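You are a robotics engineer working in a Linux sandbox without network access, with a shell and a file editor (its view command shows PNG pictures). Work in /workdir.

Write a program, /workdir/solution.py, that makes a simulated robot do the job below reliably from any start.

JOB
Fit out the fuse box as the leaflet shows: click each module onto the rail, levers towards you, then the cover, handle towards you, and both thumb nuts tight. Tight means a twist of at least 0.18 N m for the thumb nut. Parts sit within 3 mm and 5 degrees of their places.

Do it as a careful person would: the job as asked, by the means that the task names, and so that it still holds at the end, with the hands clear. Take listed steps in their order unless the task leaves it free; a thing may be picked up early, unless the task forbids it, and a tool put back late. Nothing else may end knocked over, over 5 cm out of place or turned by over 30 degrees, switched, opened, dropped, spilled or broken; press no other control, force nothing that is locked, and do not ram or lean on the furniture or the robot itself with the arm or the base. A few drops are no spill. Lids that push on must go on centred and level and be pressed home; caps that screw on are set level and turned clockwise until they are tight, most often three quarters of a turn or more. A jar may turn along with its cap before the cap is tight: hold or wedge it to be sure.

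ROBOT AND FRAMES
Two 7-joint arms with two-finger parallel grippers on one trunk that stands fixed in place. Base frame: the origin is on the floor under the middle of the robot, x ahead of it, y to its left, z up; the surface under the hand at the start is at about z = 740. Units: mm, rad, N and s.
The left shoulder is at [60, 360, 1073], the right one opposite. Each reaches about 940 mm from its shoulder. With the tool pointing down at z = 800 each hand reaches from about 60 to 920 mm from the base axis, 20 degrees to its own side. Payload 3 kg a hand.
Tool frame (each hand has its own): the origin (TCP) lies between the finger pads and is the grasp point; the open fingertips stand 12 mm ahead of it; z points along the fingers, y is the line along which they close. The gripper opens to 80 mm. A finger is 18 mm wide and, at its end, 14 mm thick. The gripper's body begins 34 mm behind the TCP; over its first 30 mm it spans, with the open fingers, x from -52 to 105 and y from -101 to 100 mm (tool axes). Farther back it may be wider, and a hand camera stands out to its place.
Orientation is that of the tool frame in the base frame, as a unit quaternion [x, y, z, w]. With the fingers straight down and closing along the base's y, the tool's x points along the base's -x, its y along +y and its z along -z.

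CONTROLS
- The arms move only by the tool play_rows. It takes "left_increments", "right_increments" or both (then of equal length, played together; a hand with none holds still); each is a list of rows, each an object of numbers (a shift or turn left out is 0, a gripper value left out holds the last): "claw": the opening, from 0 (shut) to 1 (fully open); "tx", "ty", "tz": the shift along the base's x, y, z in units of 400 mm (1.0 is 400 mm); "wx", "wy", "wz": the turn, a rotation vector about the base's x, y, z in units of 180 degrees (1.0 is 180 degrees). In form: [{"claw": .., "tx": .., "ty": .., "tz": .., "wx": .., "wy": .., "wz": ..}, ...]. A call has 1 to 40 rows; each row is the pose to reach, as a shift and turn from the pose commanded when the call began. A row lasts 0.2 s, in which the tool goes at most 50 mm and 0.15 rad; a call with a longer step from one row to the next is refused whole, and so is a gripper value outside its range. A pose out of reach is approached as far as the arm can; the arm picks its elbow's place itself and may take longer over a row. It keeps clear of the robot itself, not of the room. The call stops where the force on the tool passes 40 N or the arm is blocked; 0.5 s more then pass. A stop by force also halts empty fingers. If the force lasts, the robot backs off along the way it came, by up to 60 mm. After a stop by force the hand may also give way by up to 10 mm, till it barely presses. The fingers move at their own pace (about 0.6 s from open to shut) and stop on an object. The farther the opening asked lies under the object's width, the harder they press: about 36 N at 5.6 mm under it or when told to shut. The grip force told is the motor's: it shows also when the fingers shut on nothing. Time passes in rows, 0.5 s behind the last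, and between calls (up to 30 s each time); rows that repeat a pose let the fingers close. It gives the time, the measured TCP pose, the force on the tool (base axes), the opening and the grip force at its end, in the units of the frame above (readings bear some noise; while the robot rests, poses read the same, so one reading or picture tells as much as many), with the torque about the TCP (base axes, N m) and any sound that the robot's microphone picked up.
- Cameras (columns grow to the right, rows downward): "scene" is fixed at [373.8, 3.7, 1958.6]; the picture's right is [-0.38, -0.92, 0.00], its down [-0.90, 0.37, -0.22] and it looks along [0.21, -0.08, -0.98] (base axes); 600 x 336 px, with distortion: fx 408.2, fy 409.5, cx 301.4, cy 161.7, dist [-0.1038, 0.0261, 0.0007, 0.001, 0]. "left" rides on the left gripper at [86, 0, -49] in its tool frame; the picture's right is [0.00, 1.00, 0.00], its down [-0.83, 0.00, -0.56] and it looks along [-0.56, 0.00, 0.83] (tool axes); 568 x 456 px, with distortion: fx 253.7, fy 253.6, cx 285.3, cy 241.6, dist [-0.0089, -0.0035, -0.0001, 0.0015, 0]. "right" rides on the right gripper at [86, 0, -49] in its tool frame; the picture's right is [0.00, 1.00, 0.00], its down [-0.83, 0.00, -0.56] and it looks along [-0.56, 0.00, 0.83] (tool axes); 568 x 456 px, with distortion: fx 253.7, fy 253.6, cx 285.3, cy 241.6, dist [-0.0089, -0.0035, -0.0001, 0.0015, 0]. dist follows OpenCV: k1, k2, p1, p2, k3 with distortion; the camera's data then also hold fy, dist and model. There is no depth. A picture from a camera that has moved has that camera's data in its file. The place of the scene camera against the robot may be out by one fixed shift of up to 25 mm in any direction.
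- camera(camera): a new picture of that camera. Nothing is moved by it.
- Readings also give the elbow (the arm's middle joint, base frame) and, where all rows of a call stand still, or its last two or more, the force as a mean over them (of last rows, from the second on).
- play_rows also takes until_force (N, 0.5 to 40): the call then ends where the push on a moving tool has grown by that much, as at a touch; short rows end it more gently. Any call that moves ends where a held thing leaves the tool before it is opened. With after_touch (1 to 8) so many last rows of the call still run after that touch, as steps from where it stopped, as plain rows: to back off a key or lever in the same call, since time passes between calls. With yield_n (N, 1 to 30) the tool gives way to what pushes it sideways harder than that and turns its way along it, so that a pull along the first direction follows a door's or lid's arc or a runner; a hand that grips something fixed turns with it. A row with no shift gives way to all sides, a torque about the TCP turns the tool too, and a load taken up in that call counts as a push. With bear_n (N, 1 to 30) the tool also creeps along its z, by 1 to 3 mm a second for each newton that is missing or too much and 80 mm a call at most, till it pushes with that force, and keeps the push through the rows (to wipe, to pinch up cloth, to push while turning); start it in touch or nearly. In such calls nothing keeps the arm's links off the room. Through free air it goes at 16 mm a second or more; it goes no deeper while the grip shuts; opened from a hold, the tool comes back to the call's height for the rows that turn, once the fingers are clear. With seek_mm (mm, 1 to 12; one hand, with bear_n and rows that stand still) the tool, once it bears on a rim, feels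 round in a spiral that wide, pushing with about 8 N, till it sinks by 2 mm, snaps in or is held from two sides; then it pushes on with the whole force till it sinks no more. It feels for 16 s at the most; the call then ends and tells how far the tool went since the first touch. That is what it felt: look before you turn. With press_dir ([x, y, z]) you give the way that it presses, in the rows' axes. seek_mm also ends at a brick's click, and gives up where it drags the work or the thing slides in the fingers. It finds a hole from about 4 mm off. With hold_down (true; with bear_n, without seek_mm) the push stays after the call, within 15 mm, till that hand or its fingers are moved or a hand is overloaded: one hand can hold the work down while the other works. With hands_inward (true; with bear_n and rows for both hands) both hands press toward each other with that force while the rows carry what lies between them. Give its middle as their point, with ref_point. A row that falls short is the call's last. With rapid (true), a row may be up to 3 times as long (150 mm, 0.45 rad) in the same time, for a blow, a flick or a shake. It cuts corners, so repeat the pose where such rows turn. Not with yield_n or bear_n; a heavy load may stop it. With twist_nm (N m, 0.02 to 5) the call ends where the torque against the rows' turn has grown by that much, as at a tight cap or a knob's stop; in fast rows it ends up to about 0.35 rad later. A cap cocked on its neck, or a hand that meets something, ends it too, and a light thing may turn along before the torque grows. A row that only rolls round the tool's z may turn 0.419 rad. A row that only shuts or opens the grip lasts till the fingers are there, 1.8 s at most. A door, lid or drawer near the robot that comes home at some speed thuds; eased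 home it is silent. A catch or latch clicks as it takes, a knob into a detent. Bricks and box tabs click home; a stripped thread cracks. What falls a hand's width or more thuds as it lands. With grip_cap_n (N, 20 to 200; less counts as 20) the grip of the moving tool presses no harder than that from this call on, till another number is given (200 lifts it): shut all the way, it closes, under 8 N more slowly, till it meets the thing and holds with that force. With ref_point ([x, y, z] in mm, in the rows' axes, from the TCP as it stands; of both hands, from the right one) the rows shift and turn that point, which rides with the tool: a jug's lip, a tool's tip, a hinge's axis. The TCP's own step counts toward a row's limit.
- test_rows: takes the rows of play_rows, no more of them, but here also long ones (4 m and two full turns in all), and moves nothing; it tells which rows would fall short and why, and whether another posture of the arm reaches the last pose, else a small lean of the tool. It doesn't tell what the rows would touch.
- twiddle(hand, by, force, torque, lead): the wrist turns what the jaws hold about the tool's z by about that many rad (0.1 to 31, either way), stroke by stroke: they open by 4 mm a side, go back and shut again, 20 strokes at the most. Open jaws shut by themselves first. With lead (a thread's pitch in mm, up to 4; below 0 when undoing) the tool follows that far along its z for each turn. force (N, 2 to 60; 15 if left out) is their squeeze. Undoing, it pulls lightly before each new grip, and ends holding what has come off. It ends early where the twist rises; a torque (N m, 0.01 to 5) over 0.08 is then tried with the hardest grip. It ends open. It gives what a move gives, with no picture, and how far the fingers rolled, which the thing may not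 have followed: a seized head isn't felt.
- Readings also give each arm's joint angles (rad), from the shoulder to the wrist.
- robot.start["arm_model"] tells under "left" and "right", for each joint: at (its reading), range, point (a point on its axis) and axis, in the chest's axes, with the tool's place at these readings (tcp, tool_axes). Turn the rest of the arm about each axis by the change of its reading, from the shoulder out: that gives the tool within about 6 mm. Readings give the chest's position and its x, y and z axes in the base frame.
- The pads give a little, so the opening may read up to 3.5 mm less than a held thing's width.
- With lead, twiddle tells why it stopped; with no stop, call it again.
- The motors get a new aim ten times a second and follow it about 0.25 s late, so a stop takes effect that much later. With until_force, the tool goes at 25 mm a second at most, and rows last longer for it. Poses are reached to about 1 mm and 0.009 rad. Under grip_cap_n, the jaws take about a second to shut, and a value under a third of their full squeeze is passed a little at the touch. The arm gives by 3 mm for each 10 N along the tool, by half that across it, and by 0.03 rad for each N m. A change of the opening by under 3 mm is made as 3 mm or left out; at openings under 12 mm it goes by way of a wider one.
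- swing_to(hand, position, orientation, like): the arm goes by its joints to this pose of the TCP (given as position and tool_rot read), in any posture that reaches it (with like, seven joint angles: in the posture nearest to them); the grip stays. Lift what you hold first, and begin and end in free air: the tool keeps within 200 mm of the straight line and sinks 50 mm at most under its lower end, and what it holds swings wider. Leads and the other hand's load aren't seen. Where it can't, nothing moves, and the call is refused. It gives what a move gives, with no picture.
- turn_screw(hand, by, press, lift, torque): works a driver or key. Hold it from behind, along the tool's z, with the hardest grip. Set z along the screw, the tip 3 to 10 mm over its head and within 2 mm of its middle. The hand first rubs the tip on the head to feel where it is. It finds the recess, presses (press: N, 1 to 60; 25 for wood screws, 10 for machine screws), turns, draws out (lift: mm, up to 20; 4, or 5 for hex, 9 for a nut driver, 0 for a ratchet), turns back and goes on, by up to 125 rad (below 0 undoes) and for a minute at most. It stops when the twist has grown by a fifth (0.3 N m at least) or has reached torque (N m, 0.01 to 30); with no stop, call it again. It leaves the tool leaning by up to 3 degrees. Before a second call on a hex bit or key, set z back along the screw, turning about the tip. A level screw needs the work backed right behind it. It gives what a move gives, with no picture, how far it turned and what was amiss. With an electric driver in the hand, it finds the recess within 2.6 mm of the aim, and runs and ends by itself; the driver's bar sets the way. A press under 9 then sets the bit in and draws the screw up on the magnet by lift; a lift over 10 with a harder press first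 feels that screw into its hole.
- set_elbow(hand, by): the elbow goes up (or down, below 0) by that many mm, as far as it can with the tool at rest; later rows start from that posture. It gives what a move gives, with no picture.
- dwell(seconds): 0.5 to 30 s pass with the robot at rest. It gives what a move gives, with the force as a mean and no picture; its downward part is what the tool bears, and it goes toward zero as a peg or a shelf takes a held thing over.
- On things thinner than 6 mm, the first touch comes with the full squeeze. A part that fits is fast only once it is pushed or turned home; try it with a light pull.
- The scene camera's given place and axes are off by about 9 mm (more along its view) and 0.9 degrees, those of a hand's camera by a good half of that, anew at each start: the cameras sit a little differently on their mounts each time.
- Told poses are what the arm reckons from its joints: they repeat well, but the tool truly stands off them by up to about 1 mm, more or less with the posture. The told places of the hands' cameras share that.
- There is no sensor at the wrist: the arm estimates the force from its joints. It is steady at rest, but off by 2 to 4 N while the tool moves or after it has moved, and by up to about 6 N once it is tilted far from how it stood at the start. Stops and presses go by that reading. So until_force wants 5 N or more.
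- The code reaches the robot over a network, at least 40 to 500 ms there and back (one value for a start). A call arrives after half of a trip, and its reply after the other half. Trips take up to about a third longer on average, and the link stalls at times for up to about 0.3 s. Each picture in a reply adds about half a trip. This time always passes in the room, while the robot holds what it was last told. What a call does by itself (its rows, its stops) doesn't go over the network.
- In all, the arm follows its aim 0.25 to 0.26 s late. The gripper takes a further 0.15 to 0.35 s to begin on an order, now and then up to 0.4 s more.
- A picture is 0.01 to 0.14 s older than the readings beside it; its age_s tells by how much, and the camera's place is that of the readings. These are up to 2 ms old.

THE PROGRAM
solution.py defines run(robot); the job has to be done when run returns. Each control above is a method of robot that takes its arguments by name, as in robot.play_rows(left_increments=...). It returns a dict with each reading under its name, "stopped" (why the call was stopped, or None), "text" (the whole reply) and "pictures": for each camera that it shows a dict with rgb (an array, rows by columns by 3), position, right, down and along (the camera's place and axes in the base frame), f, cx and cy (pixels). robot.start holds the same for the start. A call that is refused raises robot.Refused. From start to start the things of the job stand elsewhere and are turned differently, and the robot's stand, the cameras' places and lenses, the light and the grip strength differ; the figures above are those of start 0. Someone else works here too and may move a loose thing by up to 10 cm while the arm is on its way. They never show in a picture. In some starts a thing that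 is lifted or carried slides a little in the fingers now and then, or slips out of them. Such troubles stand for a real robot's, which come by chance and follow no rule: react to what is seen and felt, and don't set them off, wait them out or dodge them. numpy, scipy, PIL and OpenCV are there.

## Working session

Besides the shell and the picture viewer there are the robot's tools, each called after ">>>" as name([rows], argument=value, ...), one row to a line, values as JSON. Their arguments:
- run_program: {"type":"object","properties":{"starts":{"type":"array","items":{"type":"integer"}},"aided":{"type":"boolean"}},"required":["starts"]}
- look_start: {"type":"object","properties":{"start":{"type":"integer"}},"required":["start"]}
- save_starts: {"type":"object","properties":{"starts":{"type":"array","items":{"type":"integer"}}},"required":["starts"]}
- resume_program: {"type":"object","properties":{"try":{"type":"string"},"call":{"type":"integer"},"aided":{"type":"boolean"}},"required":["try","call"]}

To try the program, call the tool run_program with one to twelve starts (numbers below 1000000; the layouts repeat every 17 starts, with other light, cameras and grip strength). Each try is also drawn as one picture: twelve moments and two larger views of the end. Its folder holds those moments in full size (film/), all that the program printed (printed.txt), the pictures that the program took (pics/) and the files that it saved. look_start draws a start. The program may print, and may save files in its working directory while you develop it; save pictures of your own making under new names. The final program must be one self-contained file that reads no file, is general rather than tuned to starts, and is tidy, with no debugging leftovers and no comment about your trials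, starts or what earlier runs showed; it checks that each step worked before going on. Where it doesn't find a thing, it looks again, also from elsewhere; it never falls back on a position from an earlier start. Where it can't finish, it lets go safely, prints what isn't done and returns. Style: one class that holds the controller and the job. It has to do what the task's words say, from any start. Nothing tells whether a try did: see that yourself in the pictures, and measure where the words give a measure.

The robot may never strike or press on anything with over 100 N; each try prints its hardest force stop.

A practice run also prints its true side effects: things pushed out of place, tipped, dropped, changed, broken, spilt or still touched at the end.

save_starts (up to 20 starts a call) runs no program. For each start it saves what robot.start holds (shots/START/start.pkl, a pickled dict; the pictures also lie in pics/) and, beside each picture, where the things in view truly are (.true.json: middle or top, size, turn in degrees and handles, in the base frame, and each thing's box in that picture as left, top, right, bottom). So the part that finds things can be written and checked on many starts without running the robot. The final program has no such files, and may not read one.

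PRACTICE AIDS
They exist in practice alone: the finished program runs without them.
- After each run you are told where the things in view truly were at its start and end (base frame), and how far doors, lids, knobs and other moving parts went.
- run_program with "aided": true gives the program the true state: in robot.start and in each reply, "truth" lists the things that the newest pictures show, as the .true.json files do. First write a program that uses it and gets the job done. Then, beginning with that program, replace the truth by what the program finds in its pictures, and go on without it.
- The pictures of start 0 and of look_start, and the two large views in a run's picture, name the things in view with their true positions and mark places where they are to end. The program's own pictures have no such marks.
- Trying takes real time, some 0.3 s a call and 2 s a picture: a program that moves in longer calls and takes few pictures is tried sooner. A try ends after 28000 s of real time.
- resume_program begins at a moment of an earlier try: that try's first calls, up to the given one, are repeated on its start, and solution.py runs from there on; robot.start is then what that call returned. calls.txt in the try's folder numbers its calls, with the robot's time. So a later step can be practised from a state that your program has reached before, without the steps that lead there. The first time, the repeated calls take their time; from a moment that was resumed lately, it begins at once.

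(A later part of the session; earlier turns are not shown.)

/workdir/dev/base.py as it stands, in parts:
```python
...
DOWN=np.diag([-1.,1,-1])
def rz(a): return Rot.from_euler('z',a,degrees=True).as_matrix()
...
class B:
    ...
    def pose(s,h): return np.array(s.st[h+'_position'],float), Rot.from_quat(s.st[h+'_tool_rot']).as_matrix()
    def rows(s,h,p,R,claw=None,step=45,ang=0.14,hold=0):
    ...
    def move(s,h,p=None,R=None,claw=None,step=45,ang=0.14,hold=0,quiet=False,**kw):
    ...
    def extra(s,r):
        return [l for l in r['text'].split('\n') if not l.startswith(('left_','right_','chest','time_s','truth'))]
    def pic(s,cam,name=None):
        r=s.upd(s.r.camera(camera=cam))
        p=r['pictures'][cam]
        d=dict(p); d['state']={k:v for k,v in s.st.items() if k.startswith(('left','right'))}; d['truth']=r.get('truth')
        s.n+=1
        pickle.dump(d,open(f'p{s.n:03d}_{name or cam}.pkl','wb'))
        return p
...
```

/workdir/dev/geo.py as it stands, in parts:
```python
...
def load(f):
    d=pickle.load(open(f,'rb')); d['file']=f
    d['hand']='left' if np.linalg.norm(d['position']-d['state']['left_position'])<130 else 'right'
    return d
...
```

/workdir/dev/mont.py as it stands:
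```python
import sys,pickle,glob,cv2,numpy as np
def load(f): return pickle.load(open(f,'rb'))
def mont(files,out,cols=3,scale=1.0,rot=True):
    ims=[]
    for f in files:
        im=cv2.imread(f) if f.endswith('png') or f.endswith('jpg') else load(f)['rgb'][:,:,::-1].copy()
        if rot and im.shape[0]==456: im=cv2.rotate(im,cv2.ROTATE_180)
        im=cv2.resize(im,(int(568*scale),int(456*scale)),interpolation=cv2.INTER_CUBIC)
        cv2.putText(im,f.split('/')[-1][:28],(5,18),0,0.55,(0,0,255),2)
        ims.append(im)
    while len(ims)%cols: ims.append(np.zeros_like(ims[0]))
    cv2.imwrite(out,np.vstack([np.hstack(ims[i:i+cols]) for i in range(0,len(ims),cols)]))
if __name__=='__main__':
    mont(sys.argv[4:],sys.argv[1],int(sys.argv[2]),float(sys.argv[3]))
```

View /tmp/a.png

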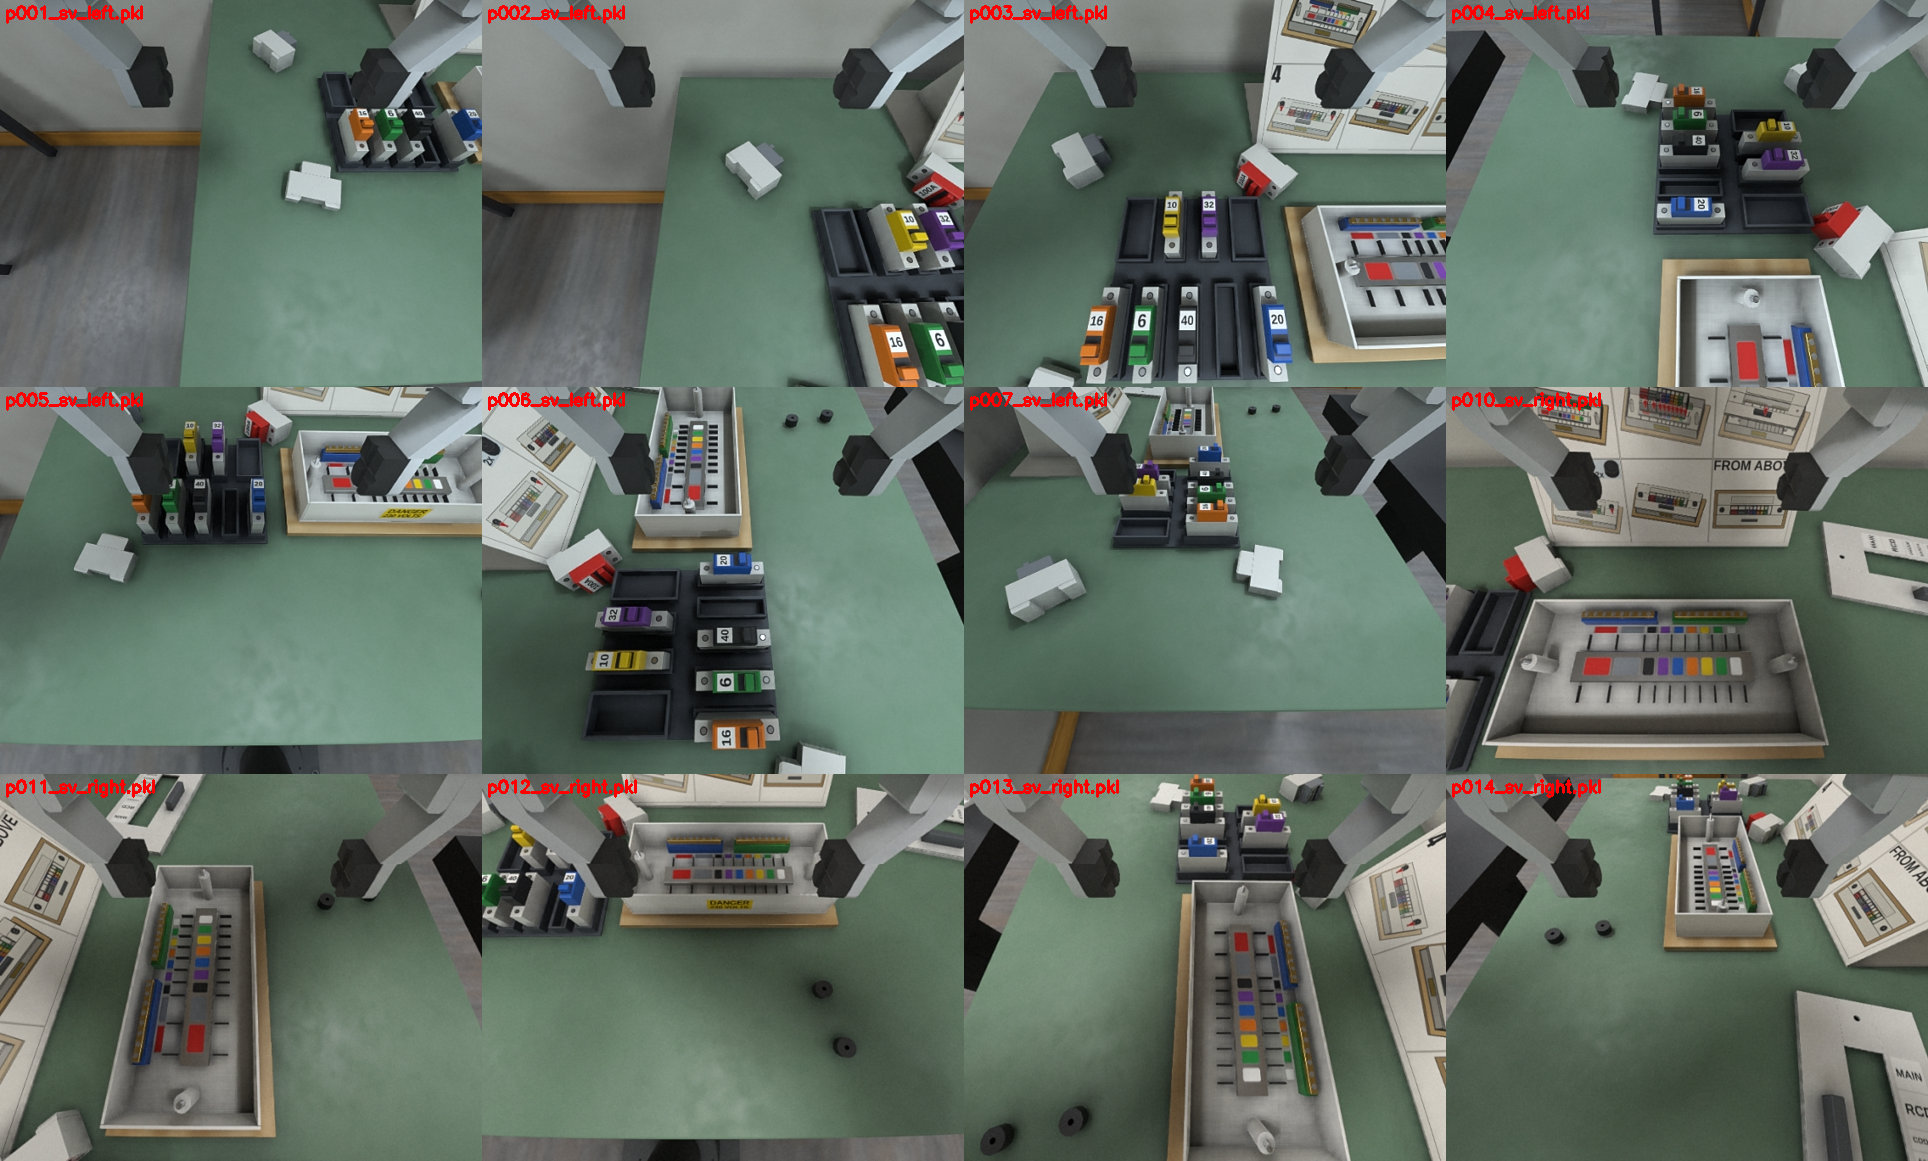

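```bash
cd /workdir; python3 - <<'E'
import pickle,numpy as np,json,glob
s=pickle.load(open('runs/008_start17/start.pkl','rb'))
print(s.keys())
print(json.dumps(s['arm_model'],default=lambda a:np.asarray(a).tolist()))
print(s['text'][:2500])
for t in s['truth']: 
    if 'leaf' in t['name'] or 'red' in t['name']: print(t)
import math
for k in range(17,34):
    f=glob.glob(f'runs/00[89]_start{k}/')[0]
    T={}
    for p in sorted(glob.glob(f+'p0*.pkl')):
        for t in pickle.load(open(p,'rb'))['truth']: T[t['name']+str(t['centre'][:1] if 'nut' in t['name'] else '')]=t
    c=T['fuse box case']['centre']
    print(k,k%17,c,[ (n,t['centre'],t['size'],t['yaw']) for n,t in T.items() if 'leaf' in n],[(n[:5],t['centre'],t['yaw'],t['tilt'],round(math.hypot(t['centre'][0]-60,t['centre'][1]-360))) for n,t in T.items() if n[:3] in('red','gre','bla') and t['tilt']>3])
E
```

```text
dict_keys(['stopped', 'text', 'time_s', 'left_position', 'left_tool_rot', 'left_force', 'left_moment', 'left_grip_width', 'left_finger_force', 'left_joint angles', 'left_elbow', 'right_position', 'right_tool_rot', 'right_force', 'right_moment', 'right_grip_width', 'right_finger_force', 'right_joint angles', 'right_elbow', 'chest position', 'chest axes', 'truth', 'pictures', 'arm_model'])
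{"left": {"at": [0.08482, 0.09111, 0.04206, 2.01603, -0.00506, 1.03446, 0.12898], "range": [[-2.86234, 2.86234], [-1.72788, 1.72788], [-2.86234, 2.86234], [0.10472, 3.03687], [-2.86234, 2.86234], [-0.57596, 3.12414], [-3.64774, 2.07694]], "point": [[60.0, 360.0, 0.0], [60.0, 360.0, 0.0], [88.7, 357.6, 314.7], [170.2, 347.2, 307.2], [539.4, 299.7, 181.9], [539.4, 299.7, 181.9], [626.6, 288.4, 74.9]], "axis": [[0.0, 0.0, -1.0], [0.0847, 0.9964, 0.0], [-0.0907, 0.0077, -0.9958], [0.1263, 0.992, -0.0038], [-0.8525, 0.1105, 0.5109], [0.1288, 0.9917, 0.0005], [-0.0001, -0.0005, 1.0]], "slides": [false, false, false, false, false, false, false], "tcp": [626.7, 288.4, -25.1], "tool_axes": [[-1.0, 0.0002, -0.0001], [0.0002, 1.0, 0.0005], [0.0001, 0.0005, -1.0]]}, "right": {"at": [0.17785, -0.20822, 0.11711, 2.52549, 0.03299, 0.82327, 0.27035], "range": [[-2.86234, 2.86234], [-1.72788, 1.72788], [-2.86234, 2.86234], [0.10472, 3.03687], [-2.86234, 2.86234], [-0.57596, 3.12414], [-3.64774, 2.07694]], "point": [[60.0, -360.0, 0.0], [60.0, -360.0, 0.0], [-4.3, -371.6, 309.2], [72.9, -347.9, 326.1], [397.6, -255.2, 125.5], [397.6, -255.2, 125.5], [482.4, -231.7, 18.5]], "axis": [[0.0, 0.0, 1.0], [-0.1769, 0.9842, 0.0], [-0.2034, -0.0366, 0.9784], [-0.2882, 0.9573, -0.0242], [0.7067, 0.1957, -0.6799], [-0.2668, 0.9638, 0.0], [0.0, 0.0, -1.0]], "slides": [false, false, false, false, false, false, false], "tcp": [482.4, -231.7, -81.5], "tool_axes": [[-1.0, 0.0002, 0.0], [0.0002, 1.0, 0.0], [0.0, 0.0, -1.0]]}}
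time_s: 0.0
left_position: [626.8, 288.3, 1047.8]
left_tool_rot: [0.0, 1.0, 0.0, 0.0]
left_force: [0.0, 0.0, 0.0]
left_moment: [0.0, 0.0, 0.0]
left_grip_width: 80.0
left_finger_force: 0.1
left_joint angles: [0.086, 0.091, 0.042, 2.016, -0.005, 1.035, 0.129]
left_elbow: [170.1, 346.9, 1380.1]
right_position: [482.4, -231.8, 991.5]
right_tool_rot: [0.0, 1.0, 0.0, 0.0]
right_force: [0.0, 0.0, 0.0]
right_moment: [0.0, 0.0, 0.0]
right_grip_width: 80.0
right_finger_force: 0.0
right_joint angles: [0.178, -0.208, 0.117, 2.525, 0.033, 0.824, 0.271]
right_elbow: [72.9, -348.0, 1399.0]
chest position: [0.1, 0.0, 1072.9]
chest axes: [[1.0, -0.0002, 0.0], [0.0002, 1.0, 0.0], [0.0, 0.0, 1.0]]
{'name': 'red isolator', 'centre': [733.0, 70.0, 784.0], 'size': [35.0, 80.0, 75.0], 'yaw': -90.0, 'tilt': 0, 'foot_top_z': [746.0, 822.0]}
17 0 [675.0, -170.0, 779.0] [('leaflet', [968.0, -170.0, 873.0], [420.0, 193.0, 265.0], -90.0)] [('grey ', [853.0, 278.0, 758.0], 43.0, 90, 797), ('blank', [518.0, 325.0, 749.0], 143.0, 90, 459)]
18 1 [710.0, 7.0, 779.0] [('leaflet', [999.0, 15.0, 873.0], [420.0, 193.0, 265.0], -89.0)] [('grey ', [902.0, 449.0, 758.0], 169.0, 90, 847), ('blank', [497.0, 254.0, 749.0], 97.0, 90, 450)]
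19 2 [675.0, -99.0, 779.0] [('leaflet', [968.0, -99.0, 873.0], [420.0, 193.0, 265.0], -90.0)] [('red i', [450.0, 121.0, 758.0], 155.0, 90, 457), ('grey ', [927.0, 268.0, 758.0], 162.0, 90, 872)]
20 3 [745.0, -99.0, 779.0] [('leaflet', [1038.0, -78.0, 873.0], [420.0, 193.0, 265.0], -90.0)] [('grey ', [569.0, 389.0, 758.0], 94.0, 90, 510), ('blank', [503.0, 19.0, 749.0], 106.0, 90, 559)]
21 4 [781.0, 7.0, 779.0] [('leaflet', [1070.0, -21.0, 873.0], [420.0, 193.0, 265.0], -89.0)] [('grey ', [597.0, 236.0, 758.0], -86.0, 90, 551), ('blank', [618.0, 463.0, 749.0], -116.0, 90, 567)]
22 5 [675.0, -170.0, 779.0] [('leaflet', [968.0, -170.0, 873.0], [420.0, 193.0, 265.0], -90.0)] [('red i', [773.0, 122.0, 760.0], 15.0, 86, 752), ('grey ', [658.0, 341.0, 766.0], 39.0, 90, 598), ('blank', [593.0, 297.0, 752.0], 97.0, 90, 537)]
23 6 [781.0, -64.0, 779.0] [('leaflet', [1072.0, -35.0, 873.0], [420.0, 193.0, 265.0], -89.0)] [('grey ', [893.0, 446.0, 758.0], 118.0, 90, 837)]
24 7 [639.0, -64.0, 779.0] [('leaflet', [933.0, -64.0, 873.0], [420.0, 193.0, 265.0], -90.0)] [('red i', [838.0, 310.0, 758.0], -113.0, 90, 780), ('grey ', [670.0, 454.0, 758.0], -3.0, 90, 617), ('blank', [413.0, 110.0, 749.0], -175.0, 90, 433)]
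25 8 [675.0, -170.0, 779.0] [('leaflet', [968.0, -170.0, 873.0], [420.0, 193.0, 265.0], -90.0)] [('red i', [818.0, 41.0, 761.0], -49.0, 83, 822), ('grey ', [855.0, 326.0, 758.0], 125.0, 90, 796), ('blank', [542.0, 294.0, 749.0], 167.0, 90, 486)]
26 9 [781.0, -205.0, 779.0] [('leaflet', [1069.0, -216.0, 873.0], [420.0, 193.0, 265.0], -91.0)] [('grey ', [858.0, 332.0, 758.0], -96.0, 90, 798), ('blank', [587.0, 90.0, 749.0], 136.0, 90, 592)]
27 10 [639.0, -64.0, 779.0] [('leaflet', [934.0, -103.0, 873.0], [420.0, 193.0, 265.0], -90.0)] [('grey ', [521.0, 418.0, 758.0], 57.0, 90, 465), ('blank', [429.0, 103.0, 749.0], -79.0, 90, 450)]
28 11 [745.0, -28.0, 779.0] [('leaflet', [1036.0, -61.0, 873.0], [420.0, 193.0, 265.0], -90.0)] [('grey ', [667.0, 509.0, 758.0], -15.0, 90, 625), ('blank', [458.0, 194.0, 749.0], 123.0, 90, 431)]
29 12 [710.0, -205.0, 779.0] [('leaflet', [1004.0, -205.0, 873.0], [420.0, 193.0, 265.0], -90.0)] [('red i', [857.0, 48.0, 761.0], 25.0, 90, 856), ('grey ', [909.0, 186.0, 758.0], 165.0, 90, 867), ('blank', [477.0, -19.0, 749.0], -122.0, 90, 563)]
30 13 [675.0, -28.0, 779.0] [('leaflet', [968.0, -28.0, 873.0], [420.0, 193.0, 265.0], -90.0)] [('grey ', [912.0, 413.0, 758.0], -28.0, 90, 854), ('blank', [395.0, 229.0, 749.0], -40.0, 90, 360)]
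31 14 [781.0, -64.0, 779.0] [('leaflet', [1072.0, -80.0, 873.0], [420.0, 193.0, 265.0], -92.0)] [('red i', [599.0, 138.0, 758.0], 173.0, 90, 583), ('blank', [842.0, 453.0, 749.0], -127.0, 90, 788)]
32 15 [675.0, -170.0, 779.0] [('leaflet', [968.0, -170.0, 873.0], [420.0, 193.0, 265.0], -90.0)] [('red i', [823.0, 45.0, 758.0], 146.0, 90, 825), ('grey ', [779.0, 308.0, 758.0], 49.0, 90, 721), ('blank', [435.0, 223.0, 749.0], 10.0, 90, 399)]
33 16 [675.0, -170.0, 779.0] [('leaflet', [962.0, -226.0, 873.0], [420.0, 193.0, 265.0], -91.0)] [('grey ', [793.0, 228.0, 758.0], -71.0, 90, 745)]
```

```bash
cd /workdir; cat > dev/e6.py <<'E'
def frame(z,x):
    z=np.array(z,float); x=np.array(x,float); return np.c_[x,np.cross(z,x),z]
def path(b,h,poses):
    p0,R0=b.pose(h); rows=[]
    for p,R in poses:
        rows.append(dict(zip(['tx','ty','tz','wx','wy','wz'],[float(x) for x in np.r_[(np.array(p)-p0)/400,Rot.from_matrix(R@R0.T).as_rotvec()/np.pi]])))
    return rows
def run(robot):
    import time
    b=B(robot); Z=np.array([0,0,1.])
    T={t['name']:t for t in robot.start['truth']}
    b.move('right',[400,-560,1050],DOWN,quiet=True)
    h='left'
    b.move(h,[500,250,1000],DOWN,quiet=True)
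    first=True
    for poses in ([([900,100,800],DOWN)],[([600,-150,820],rz(90)@DOWN)],[([600,-150,820],rz(-90)@DOWN)],[([500,250,900],rz(130)@DOWN)]):
        r=robot.test_rows(left_increments=path(b,h,poses)); print({k:v for k,v in r.items() if k!='truth' and not k.startswith(('left','right','chest'))})
    for spot in ((480,250),(480,50),(400,150),(600,-50)):
        for da in (-135,-90,-45,45,90,135,180,0):
            d=rz(da)@[1,0,0]; a=np.radians(12); yaw=(da-180+229)%360-229
            if yaw>100: continue
            ps=[([*spot,900],rz(yaw*f)@DOWN) for f in (.33,.66,1)]
            for t in (30,60,78):
                t=np.radians(t); ps.append(([*spot,880],frame(np.sin(t)*d-np.cos(t)*Z,np.cos(t)*d+np.sin(t)*Z)))
            ps.append(([*spot,798],ps[-1][1]))
            t0=time.time(); r=robot.test_rows(left_increments=path(b,h,ps)); print(spot,da,[l[:260] for l in b.extra(r)],round(time.time()-t0,2))
    for name,w,hh,al,spot in (('grey',35,37.5,15,(450,330)),('blank',17,34,10,(430,200))):
        b.move(h,[480,250,1000],DOWN,claw=62)
        t=b.tr(name,'left')[0]
        n=rz(t['yaw']+180)@[1,0,0]; c=np.array(t['centre'],float); a=np.radians(al)
        p=c+n*(58.5-hh); p[2]=740+max(w/2+2,15)
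        yaw=(t['yaw']+229)%360-229
        b.move(h,[p[0],p[1],900],rz(yaw/2)@DOWN); b.move(h,[p[0],p[1],900],rz(yaw)@DOWN); b.pic(h,'above')
        R=frame(-np.cos(a)*Z-np.sin(a)*n,np.cos(a)*n-np.sin(a)*Z)
        b.move(h,p-R[:,2]*50,R); b.pic(h,'pre'); b.move(h,p,R,step=10,until_force=8); b.pic(h,'at')
        b.still(h,2,claw=0); b.pic(h,'held')
        b.move(h,p+[0,0,130],R)
        b.move(h,[*spot,900],rz((yaw+90)/2)@DOWN); b.move(h,[*spot,900],rz(90)@DOWN)
        d=np.array([0,-1.,0]); R=frame(np.cos(a)*d-np.sin(a)*Z,np.cos(a)*Z+np.sin(a)*d)
        b.move(h,[*spot,880],R); print(b.st['left_joint angles'],b.st['left_elbow']); b.pic(h,'turned'); b.pic('scene'); b.tr(name,'left')
        b.move(h,[*spot,815],R); b.move(h,[*spot,790],R,step=4,until_force=6); print(b.st['left_joint angles'],b.st['left_elbow']); b.tr(name,'left'); b.pic('scene')
        b.still(h,4,claw=62); b.tr(name,'left'); b.pic(h,'released')
        p,_=b.pose(h); b.move(h,p-R[:,2]*45+[0,0,10],R); b.move(h,p-R[:,2]*45+[0,0,130],R); b.move(h,[*spot,950],rz(90)@DOWN); b.tr(name,'left'); b.pic(h,'after')
E
cat dev/base.py dev/e6.py > solution.py
```

```text
(no output)
```

>>> run_program(starts=[27], aided=true)

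```text
start 27: the program ran to its end; ended at 66 s after 98 calls; force stops 0; side effects: none; picture: runs/010_start27/film.png
truly, at the start (base frame, mm): fuse box case middle [639.0, -64.0, 779.0], turned -90.0 degrees; fuse box cover middle [657.0, -465.0, 755.0], turned -136.0 degrees; red isolator middle [697.0, 176.0, 784.0], turned -90.0 degrees; grey trip switch middle [521.0, 418.0, 758.0], turned 57.0 degrees; black breaker middle [581.0, 251.0, 784.0], turned -90.0 degrees; purple breaker middle [697.0, 229.0, 784.0], turned -90.0 degrees; blue breaker middle [581.0, 167.0, 784.0], turned -90.0 degrees; orange breaker middle [581.0, 335.0, 784.0], turned -90.0 degrees; yellow breaker middle [697.0, 273.0, 784.0], turned -90.0 degrees; green breaker middle [581.0, 293.0, 784.0], turned -90.0 degrees; blank module middle [429.0, 103.0, 749.0], turned -79.0 degrees; thumb nut middle [542.0, -384.0, 748.0], turned -125.0 degrees; thumb nut middle [457.0, -273.0, 748.0], turned -132.0 degrees; breaker holder middle [639.0, 251.0, 752.0], turned -90.0 degrees; leaflet middle [934.0, -103.0, 873.0], turned -90.0 degrees
truly, at the end (base frame, mm): fuse box case middle [639.0, -64.0, 779.0], turned -90.0 degrees; fuse box cover middle [657.0, -465.0, 755.0], turned -136.0 degrees; red isolator middle [697.0, 176.0, 784.0], turned -90.0 degrees; grey trip switch middle [521.0, 418.0, 758.0], turned 57.0 degrees; black breaker middle [581.0, 251.0, 784.0], turned -90.0 degrees; purple breaker middle [697.0, 229.0, 784.0], turned -90.0 degrees; blue breaker middle [581.0, 167.0, 784.0], turned -90.0 degrees; orange breaker middle [582.0, 335.0, 784.0], turned -90.0 degrees; yellow breaker middle [697.0, 273.0, 784.0], turned -90.0 degrees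; green breaker middle [581.0, 293.0, 784.0], turned -90.0 degrees; blank module middle [431.0, 193.0, 774.0], turned 90.0 degrees; thumb nut middle [542.0, -384.0, 748.0], turned -125.0 degrees; thumb nut middle [457.0, -273.0, 748.0], turned -132.0 degrees; breaker holder middle [639.0, 251.0, 752.0], turned -90.0 degrees
]
left -> [422.7 135.6 804.2] err [ 0.9  0.1 -0.4] [0.05 0.01 0.24] F [0.9, -1.3, 2.8] M [0.23, 0.01, -0.24] w 61.9 0.1 stop None []
left -> [424.3 127.  755. ] err [-1.1 -0.2 -0.1] [0.13 0.1  0.24] F [0.8, -1.6, 2.6] M [0.27, -0.04, -0.14] w 61.9 0.1 stop None []
left still {} [423.2, 126.9, 754.9] [0.635, 0.768, -0.054, 0.066] F [0.6, -1.5, 2.4] M [0.21, 0.01, -0.19] w 44.2 47.6 stop None t 46.7 []
left -> [424.3 127.  885. ] err [ 0.1 -0.   0.6] [-0.11 -0.03 -0.08] F [-1.2, -1.7, 0.4] M [0.08, -0.17, -0.16] w 44.2 47.8 stop None []
left -> [430. 200. 900.] err [ 0.6 -0.3 -0.5] [-0.11 -0.12  0.  ] F [-1.4, -2.1, -0.8] M [0.39, -0.26, -0.2] w 44.2 48.3 stop None []
left -> [430. 200. 900.] err [-1.   0.5 -0.1] [-0.08 -0.08  0.16] F [1.3, -2.5, 1.4] M [0.44, 0.09, -0.03] w 44.2 48.1 stop None []
left -> [430. 200. 880.] err [ 0.5 -0.4  0.8] [-0.08  0.18 -0.04] F [-1.2, 0.1, 2.6] M [0.17, -0.19, -0.2] w 44.2 48.3 stop None []
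[0.052, 0.302, -0.134, 2.585, 1.466, 1.461, 0.258] [233.2, 361.9, 1350.0]
   TRUTH [('blank module', [431.0, 193.0, 857.0], 90.0, 1, [822.0, 892.0])]
left -> [430. 200. 815.] err [ 0.1 -0.4 -1.2] [ 0.15 -0.05 -0.06] F [0.2, 0.1, 4.6] M [0.5, -0.12, -0.4] w 44.2 48.2 stop None []
left -> [430. 200. 790.] err [0.3 0.  8. ] [ 0.21  0.01 -0.11] F [0.5, 1.2, 5.1] M [0.37, -0.23, -0.26] w 44.2 47.3 stop stopped in row 6 (left hand): the force on the tool changed by as much as was asked; the commanded pose now lies on the row's line, as far along as the tool got ["stopped in row 6 (left hand): the force on the tool changed by as much as was asked; the commanded pose now lies on the row's line, as far along as the tool got"]
[0.072, 0.578, -0.14, 2.464, 1.513, 1.475, 0.101] [300.9, 353.8, 1292.9]
   TRUTH [('blank module', [431.0, 193.0, 775.0], 90.0, 1, [740.0, 809.0])]
left still {} [430.2, 200.0, 798.0] [-0.541, 0.544, -0.453, -0.454] F [0.3, 1.1, 4.5] M [0.37, -0.19, -0.25] w 62.2 0.1 stop None t 60.8 []
   TRUTH [('blank module', [431.0, 193.0, 774.0], 90.0, 0, [740.0, 808.0])]
left -> [430.2 244.3 815.8] err [-0.6 -0.  -0.1] [-0.19  0.17  0.07] F [0.7, 0.8, 2.5] M [0.01, -0.15, -0.42] w 62.2 0.1 stop None []
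left -> [430.2 244.3 935.8] err [0.1 0.4 0.1] [-0.02 -0.13  0.22] F [0.2, 0.2, 3.3] M [0.27, -0.17, -0.28] w 62.2 0.0 stop None []
left -> [430. 200. 950.] err [ 0.4  0.1 -0.3] [0.24 0.08 0.16] F [1.4, -1.6, 0.3] M [0.33, 0.06, -0.05] w 62.2 0.1 stop None []
   TRUTH [('blank module', [431.0, 193.0, 774.0], 90.0, 0, [740.0, 808.0])]
```

```bash
cd /workdir; head -62 runs/010_start27/printed.txt | cut -c1-900; ls runs/010_start27
```

```text
{'stopped': None, 'text': 'left hand would fall short: row 1 (row 1: the arm is stretched; short by 79.0 mm and 0.0 rad; no clear posture reaches the last pose from here)', 'pictures': {}}
{'stopped': None, 'text': 'every row is in reach', 'every row is in reach': '', 'pictures': {}}
{'stopped': None, 'text': 'every row is in reach', 'every row is in reach': '', 'pictures': {}}
{'stopped': None, 'text': 'every row is in reach', 'every row is in reach': '', 'pictures': {}}
(480, 250) -135 ['every row is in reach'] 0.25
(480, 250) -90 ['every row is in reach'] 0.26
(480, 250) -45 ['every row is in reach'] 3.49
(480, 250) 45 ['every row is in reach'] 1.05
(480, 250) 90 ['every row is in reach'] 0.28
(480, 250) 135 ['every row is in reach'] 0.26
(480, 250) 180 ['every row is in reach'] 0.26
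(480, 250) 0 ['every row is in reach'] 0.32
(480, 50) -135 ['every row is in reach'] 0.26
(480, 50) -90 ['every row is in reach'] 0.31
(480, 50) -45 ['left hand would fall short: row 3, 4, 6, 7 (row 3: joint 2, 7 at its end (1 is at the shoulder); short by 1.0 mm and 0.087 rad; another posture of the arm reaches the last pose)'] 3.42
(480, 50) 45 ['every row is in reach'] 0.27
(480, 50) 90 ['every row is in reach'] 0.35
(480, 50) 135 ['every row is in reach'] 0.36
(480, 50) 180 ['every row is in reach'] 0.31
(480, 50) 0 ['every row is in reach'] 0.3
(400, 150) -135 ['every row is in reach'] 0.27
(400, 150) -90 ['every row is in reach'] 0.28
(400, 150) -45 ['every row is in reach'] 0.41
(400, 150) 45 ['every row is in reach'] 0.29
(400, 150) 90 ['every row is in reach'] 0.28
(400, 150) 135 ['every row is in reach'] 0.28
(400, 150) 180 ['every row is in reach'] 0.25
(400, 150) 0 ['every row is in reach'] 0.38
(600, -50) -135 ['every row is in reach'] 0.32
(600, -50) -90 ['every row is in reach'] 0.33
(600, -50) -45 ['left hand would fall short: row 3, 4, 6, 7 (row 3: joint 7 at its end (1 is at the shoulder); short by 0.0 mm and 0.314 rad; another posture of the arm reaches the last pose)'] 3.04
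(600, -50) 45 ['every row is in reach'] 0.32
(600, -50) 90 ['left hand would fall short: row 5, 6, 7 (row 5: the arm is stretched; short by 1.0 mm and 0.122 rad; no clear posture reaches the last pose from here)'] 1.45
(600, -50) 135 ['left hand would fall short: row 5, 6, 7 (row 5: the arm is stretched; short by 0.0 mm and 0.454 rad; no clear posture reaches the last pose from here)'] 1.35
(600, -50) 180 ['left hand would fall short: row 5, 6, 7 (row 5: the arm is stretched; short by 0.0 mm and 0.314 rad; no clear posture reaches the last pose from here)'] 1.32
(600, -50) 0 ['every row is in reach'] 0.36
left -> [ 480.  250. 1000.] err [-0.1  0.2  0.2] [-0.23 -0.34  0.  ] F [0.7, -3.2, -1.1] M [0.26, -0.1, -0.2] w 61.9 0.0 stop None []
   TRUTH [('grey trip switch', [521.0, 418.0, 758.0], 57.0, 90, [740.0, 775.0])]
left -> [509.6 400.4 900. ] err [-0.6  0.5  0.2] [0.08 0.14 0.32] F [-0.2, -4.6, 1.0] M [0.56, -0.27, -0.15] w 61.9 0.0 stop None []
left -> [509.6 400.4 900. ] err [-0.1 -0.4 -0.3] [ 0.15  0.21 -0.13] F [1.0, -1.8, 0.1] M [0.15, -0.02, -0.05] w 61.9 0.1 stop None []
left -> [502.5 389.5 807.8] err [ 0.1  0.2 -0.1] [-0.04 -0.44 -0.2 ] F [1.4, -3.1, 0.0] M [0.3, 0.12, -0.14] w 61.9 0.0 stop None []
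left -> [509.6 400.4 759.5] err [-4.4 -5.7 30.7] [-0.14 -0.49 -0.21] F [0.3, -3.1, -0.6] M [0.45, -0.05, -0.09] w 61.9 0.0 stop stopped in row 3 (left hand): the force on the tool changed by as much as was asked; the commanded pose now lies on the row's line, as far along as the tool got ["stopped in row 3 (left hand): the force on the tool changed by as much as was asked; the commanded pose now lies on the row's line, as far along as the tool got"]
left still {} [505.7, 393.7, 790.7] [-0.473, 0.871, 0.06, 0.116] F [0.9, -2.8, -0.2] M [0.4, -0.15, -0.09] w 0.0 35.5 stop None t 17.0 []
left -> [509.6 400.4 889.5] err [ 0.4 -0.9 -0.4] [0.09 0.01 0.02] F [1.1, -1.7, -1.4] M [0.22, 0.14, -0.09] w 0.0 34.6 stop None []
left -> [450. 330. 900.] err [-0.3 -0.3 -0.7] [-0.09 -0.07 -0.08] F [0.1, -1.8, 0.5] M [0.29, -0.09, -0.08] w 0.0 35.4 stop None []
left -> [450. 330. 900.] err [-0.5  0.6  0.1] [-0.16  0.    0.  ] F [1.2, -2.9, 0.4] M [0.37, 0.19, -0.11] w 0.0 35.2 stop None []
left -> [450. 330. 880.] err [0.2 0.5 1. ] [ 0.11 -0.08  0.16] F [-0.7, 0.2, 2.2] M [0.14, -0.34, -0.33] w 0.0 35.2 stop None []
[0.014, 0.354, -0.403, 2.45, 1.192, 1.567, 0.29] [240.8, 390.0, 1343.0]
   TRUTH [('grey trip switch', [521.0, 418.0, 758.0], 57.0, 90, [740.0, 775.0])]
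left -> [450. 330. 815.] err [-0.1 -0.9 -0.8] [-0.23 -0.   -0.41] F [0.2, -0.5, 4.7] M [0.33, -0.21, -0.19] w 0.0 35.3 stop None []
left -> [450. 330. 790.] err [0.2 0.3 0.8] [-0.12  0.08 -0.16] F [0.1, -0.1, 4.2] M [0.55, -0.11, -0.08] w 0.0 35.1 stop None []
[-0.012, 0.639, -0.351, 2.33, 1.272, 1.567, 0.133] [310.0, 390.9, 1279.9]
   TRUTH [('grey trip switch', [521.0, 418.0, 758.0], 57.0, 90, [740.0, 775.0])]
left still {} [450.0, 330.4, 790.3] [0.562, -0.559, 0.431, 0.431] F [-0.5, -0.5, 4.7] M [0.4, -0.29, -0.3] w 61.9 0.1 stop None t 29.9 []
   TRUTH [('grey trip switch', [521.0, 418.0, 758.0], 57.0, 90, [740.0, 775.0])]
left -> [450.  373.9 811.9] err [-0.5  0.4  0.4] [ 0.29  0.03 -0.23] F [-0.4, -0.2, 3.6] M [0.39, -0.22, -0.17] w 61.9 0.0 stop None []
left -> [450.  373.9 931.9] err [ 0.5  0.  -0.2] [ 0.06  0.36 -0.07] F [1.4, 1.4, 2.4] M [0.26, -0.17, -0.35] w 61.9 0.0 stop None []
left -> [450. 330. 950.] err [ 0.4 -0.2  0.2] [-0.08 -0.24  0.  ] F [-0.5, -2.5, -1.4] M [0.19, -0.12, -0.19] w 61.9 0.0 stop None []
   TRUTH [('grey trip switch', [521.0, 418.0, 758.0], 57.0, 90, [740.0, 775.0])]
left -> [ 480.  250. 1000.] err [ 0.  -0.1 -1.1] [-0.11  0.11 -0.46] F [0.3, -1.1, -1.0] M [0.21, -0.04, -0.33] w 61.9 0.0 stop None []
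   TRUTH [('blank module', [429.0, 103.0, 749.0], -79.0, 90, [740.0, 757.0])]
left -> [424.3 127.  900. ] err [-1.4 -0.2  0.5] [-0.11  0.04  0.09] F [-0.1, -1.4, 0.2] M [0.28, 0.13, -0.25] w 61.9 0.1 stop None []
calls.txt
film
film.png
p001_above.pkl
p002_pre.pkl
p003_at.pkl
p004_held.pkl
p005_turned.pkl
p006_scene.pkl
p007_scene.pkl
p008_released.pkl
p009_after.pkl
p010_above.pkl
p011_pre.pkl
p012_at.pkl
p013_held.pkl
p014_turned.pkl
p015_scene.pkl
p016_scene.pkl
p017_released.pkl
p018_after.pkl
pics
printed.txt
solution.py
```

View /workdir/runs/010_start27/film.png

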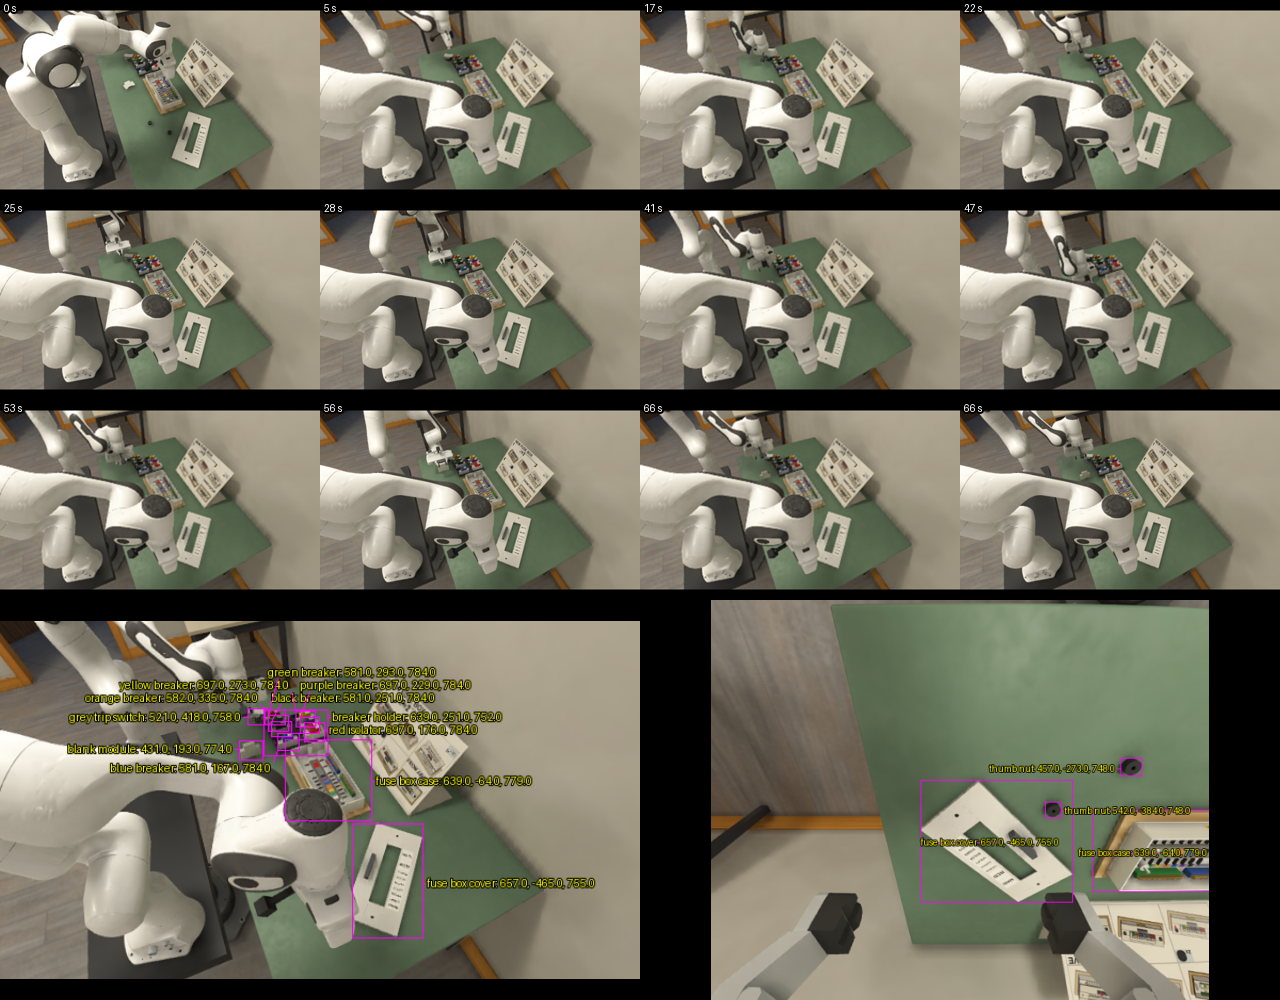

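```bash
cd /workdir; python3 dev/mont.py /tmp/a.png 3 1.15 runs/008_start24/p003*.pkl runs/008_start24/p010*.pkl runs/008_start24/p013*.pkl runs/008_start24/p006*.pkl runs/009_start29/p003*.pkl runs/008_start22/p001*.pkl
```

```text
(no output)
```

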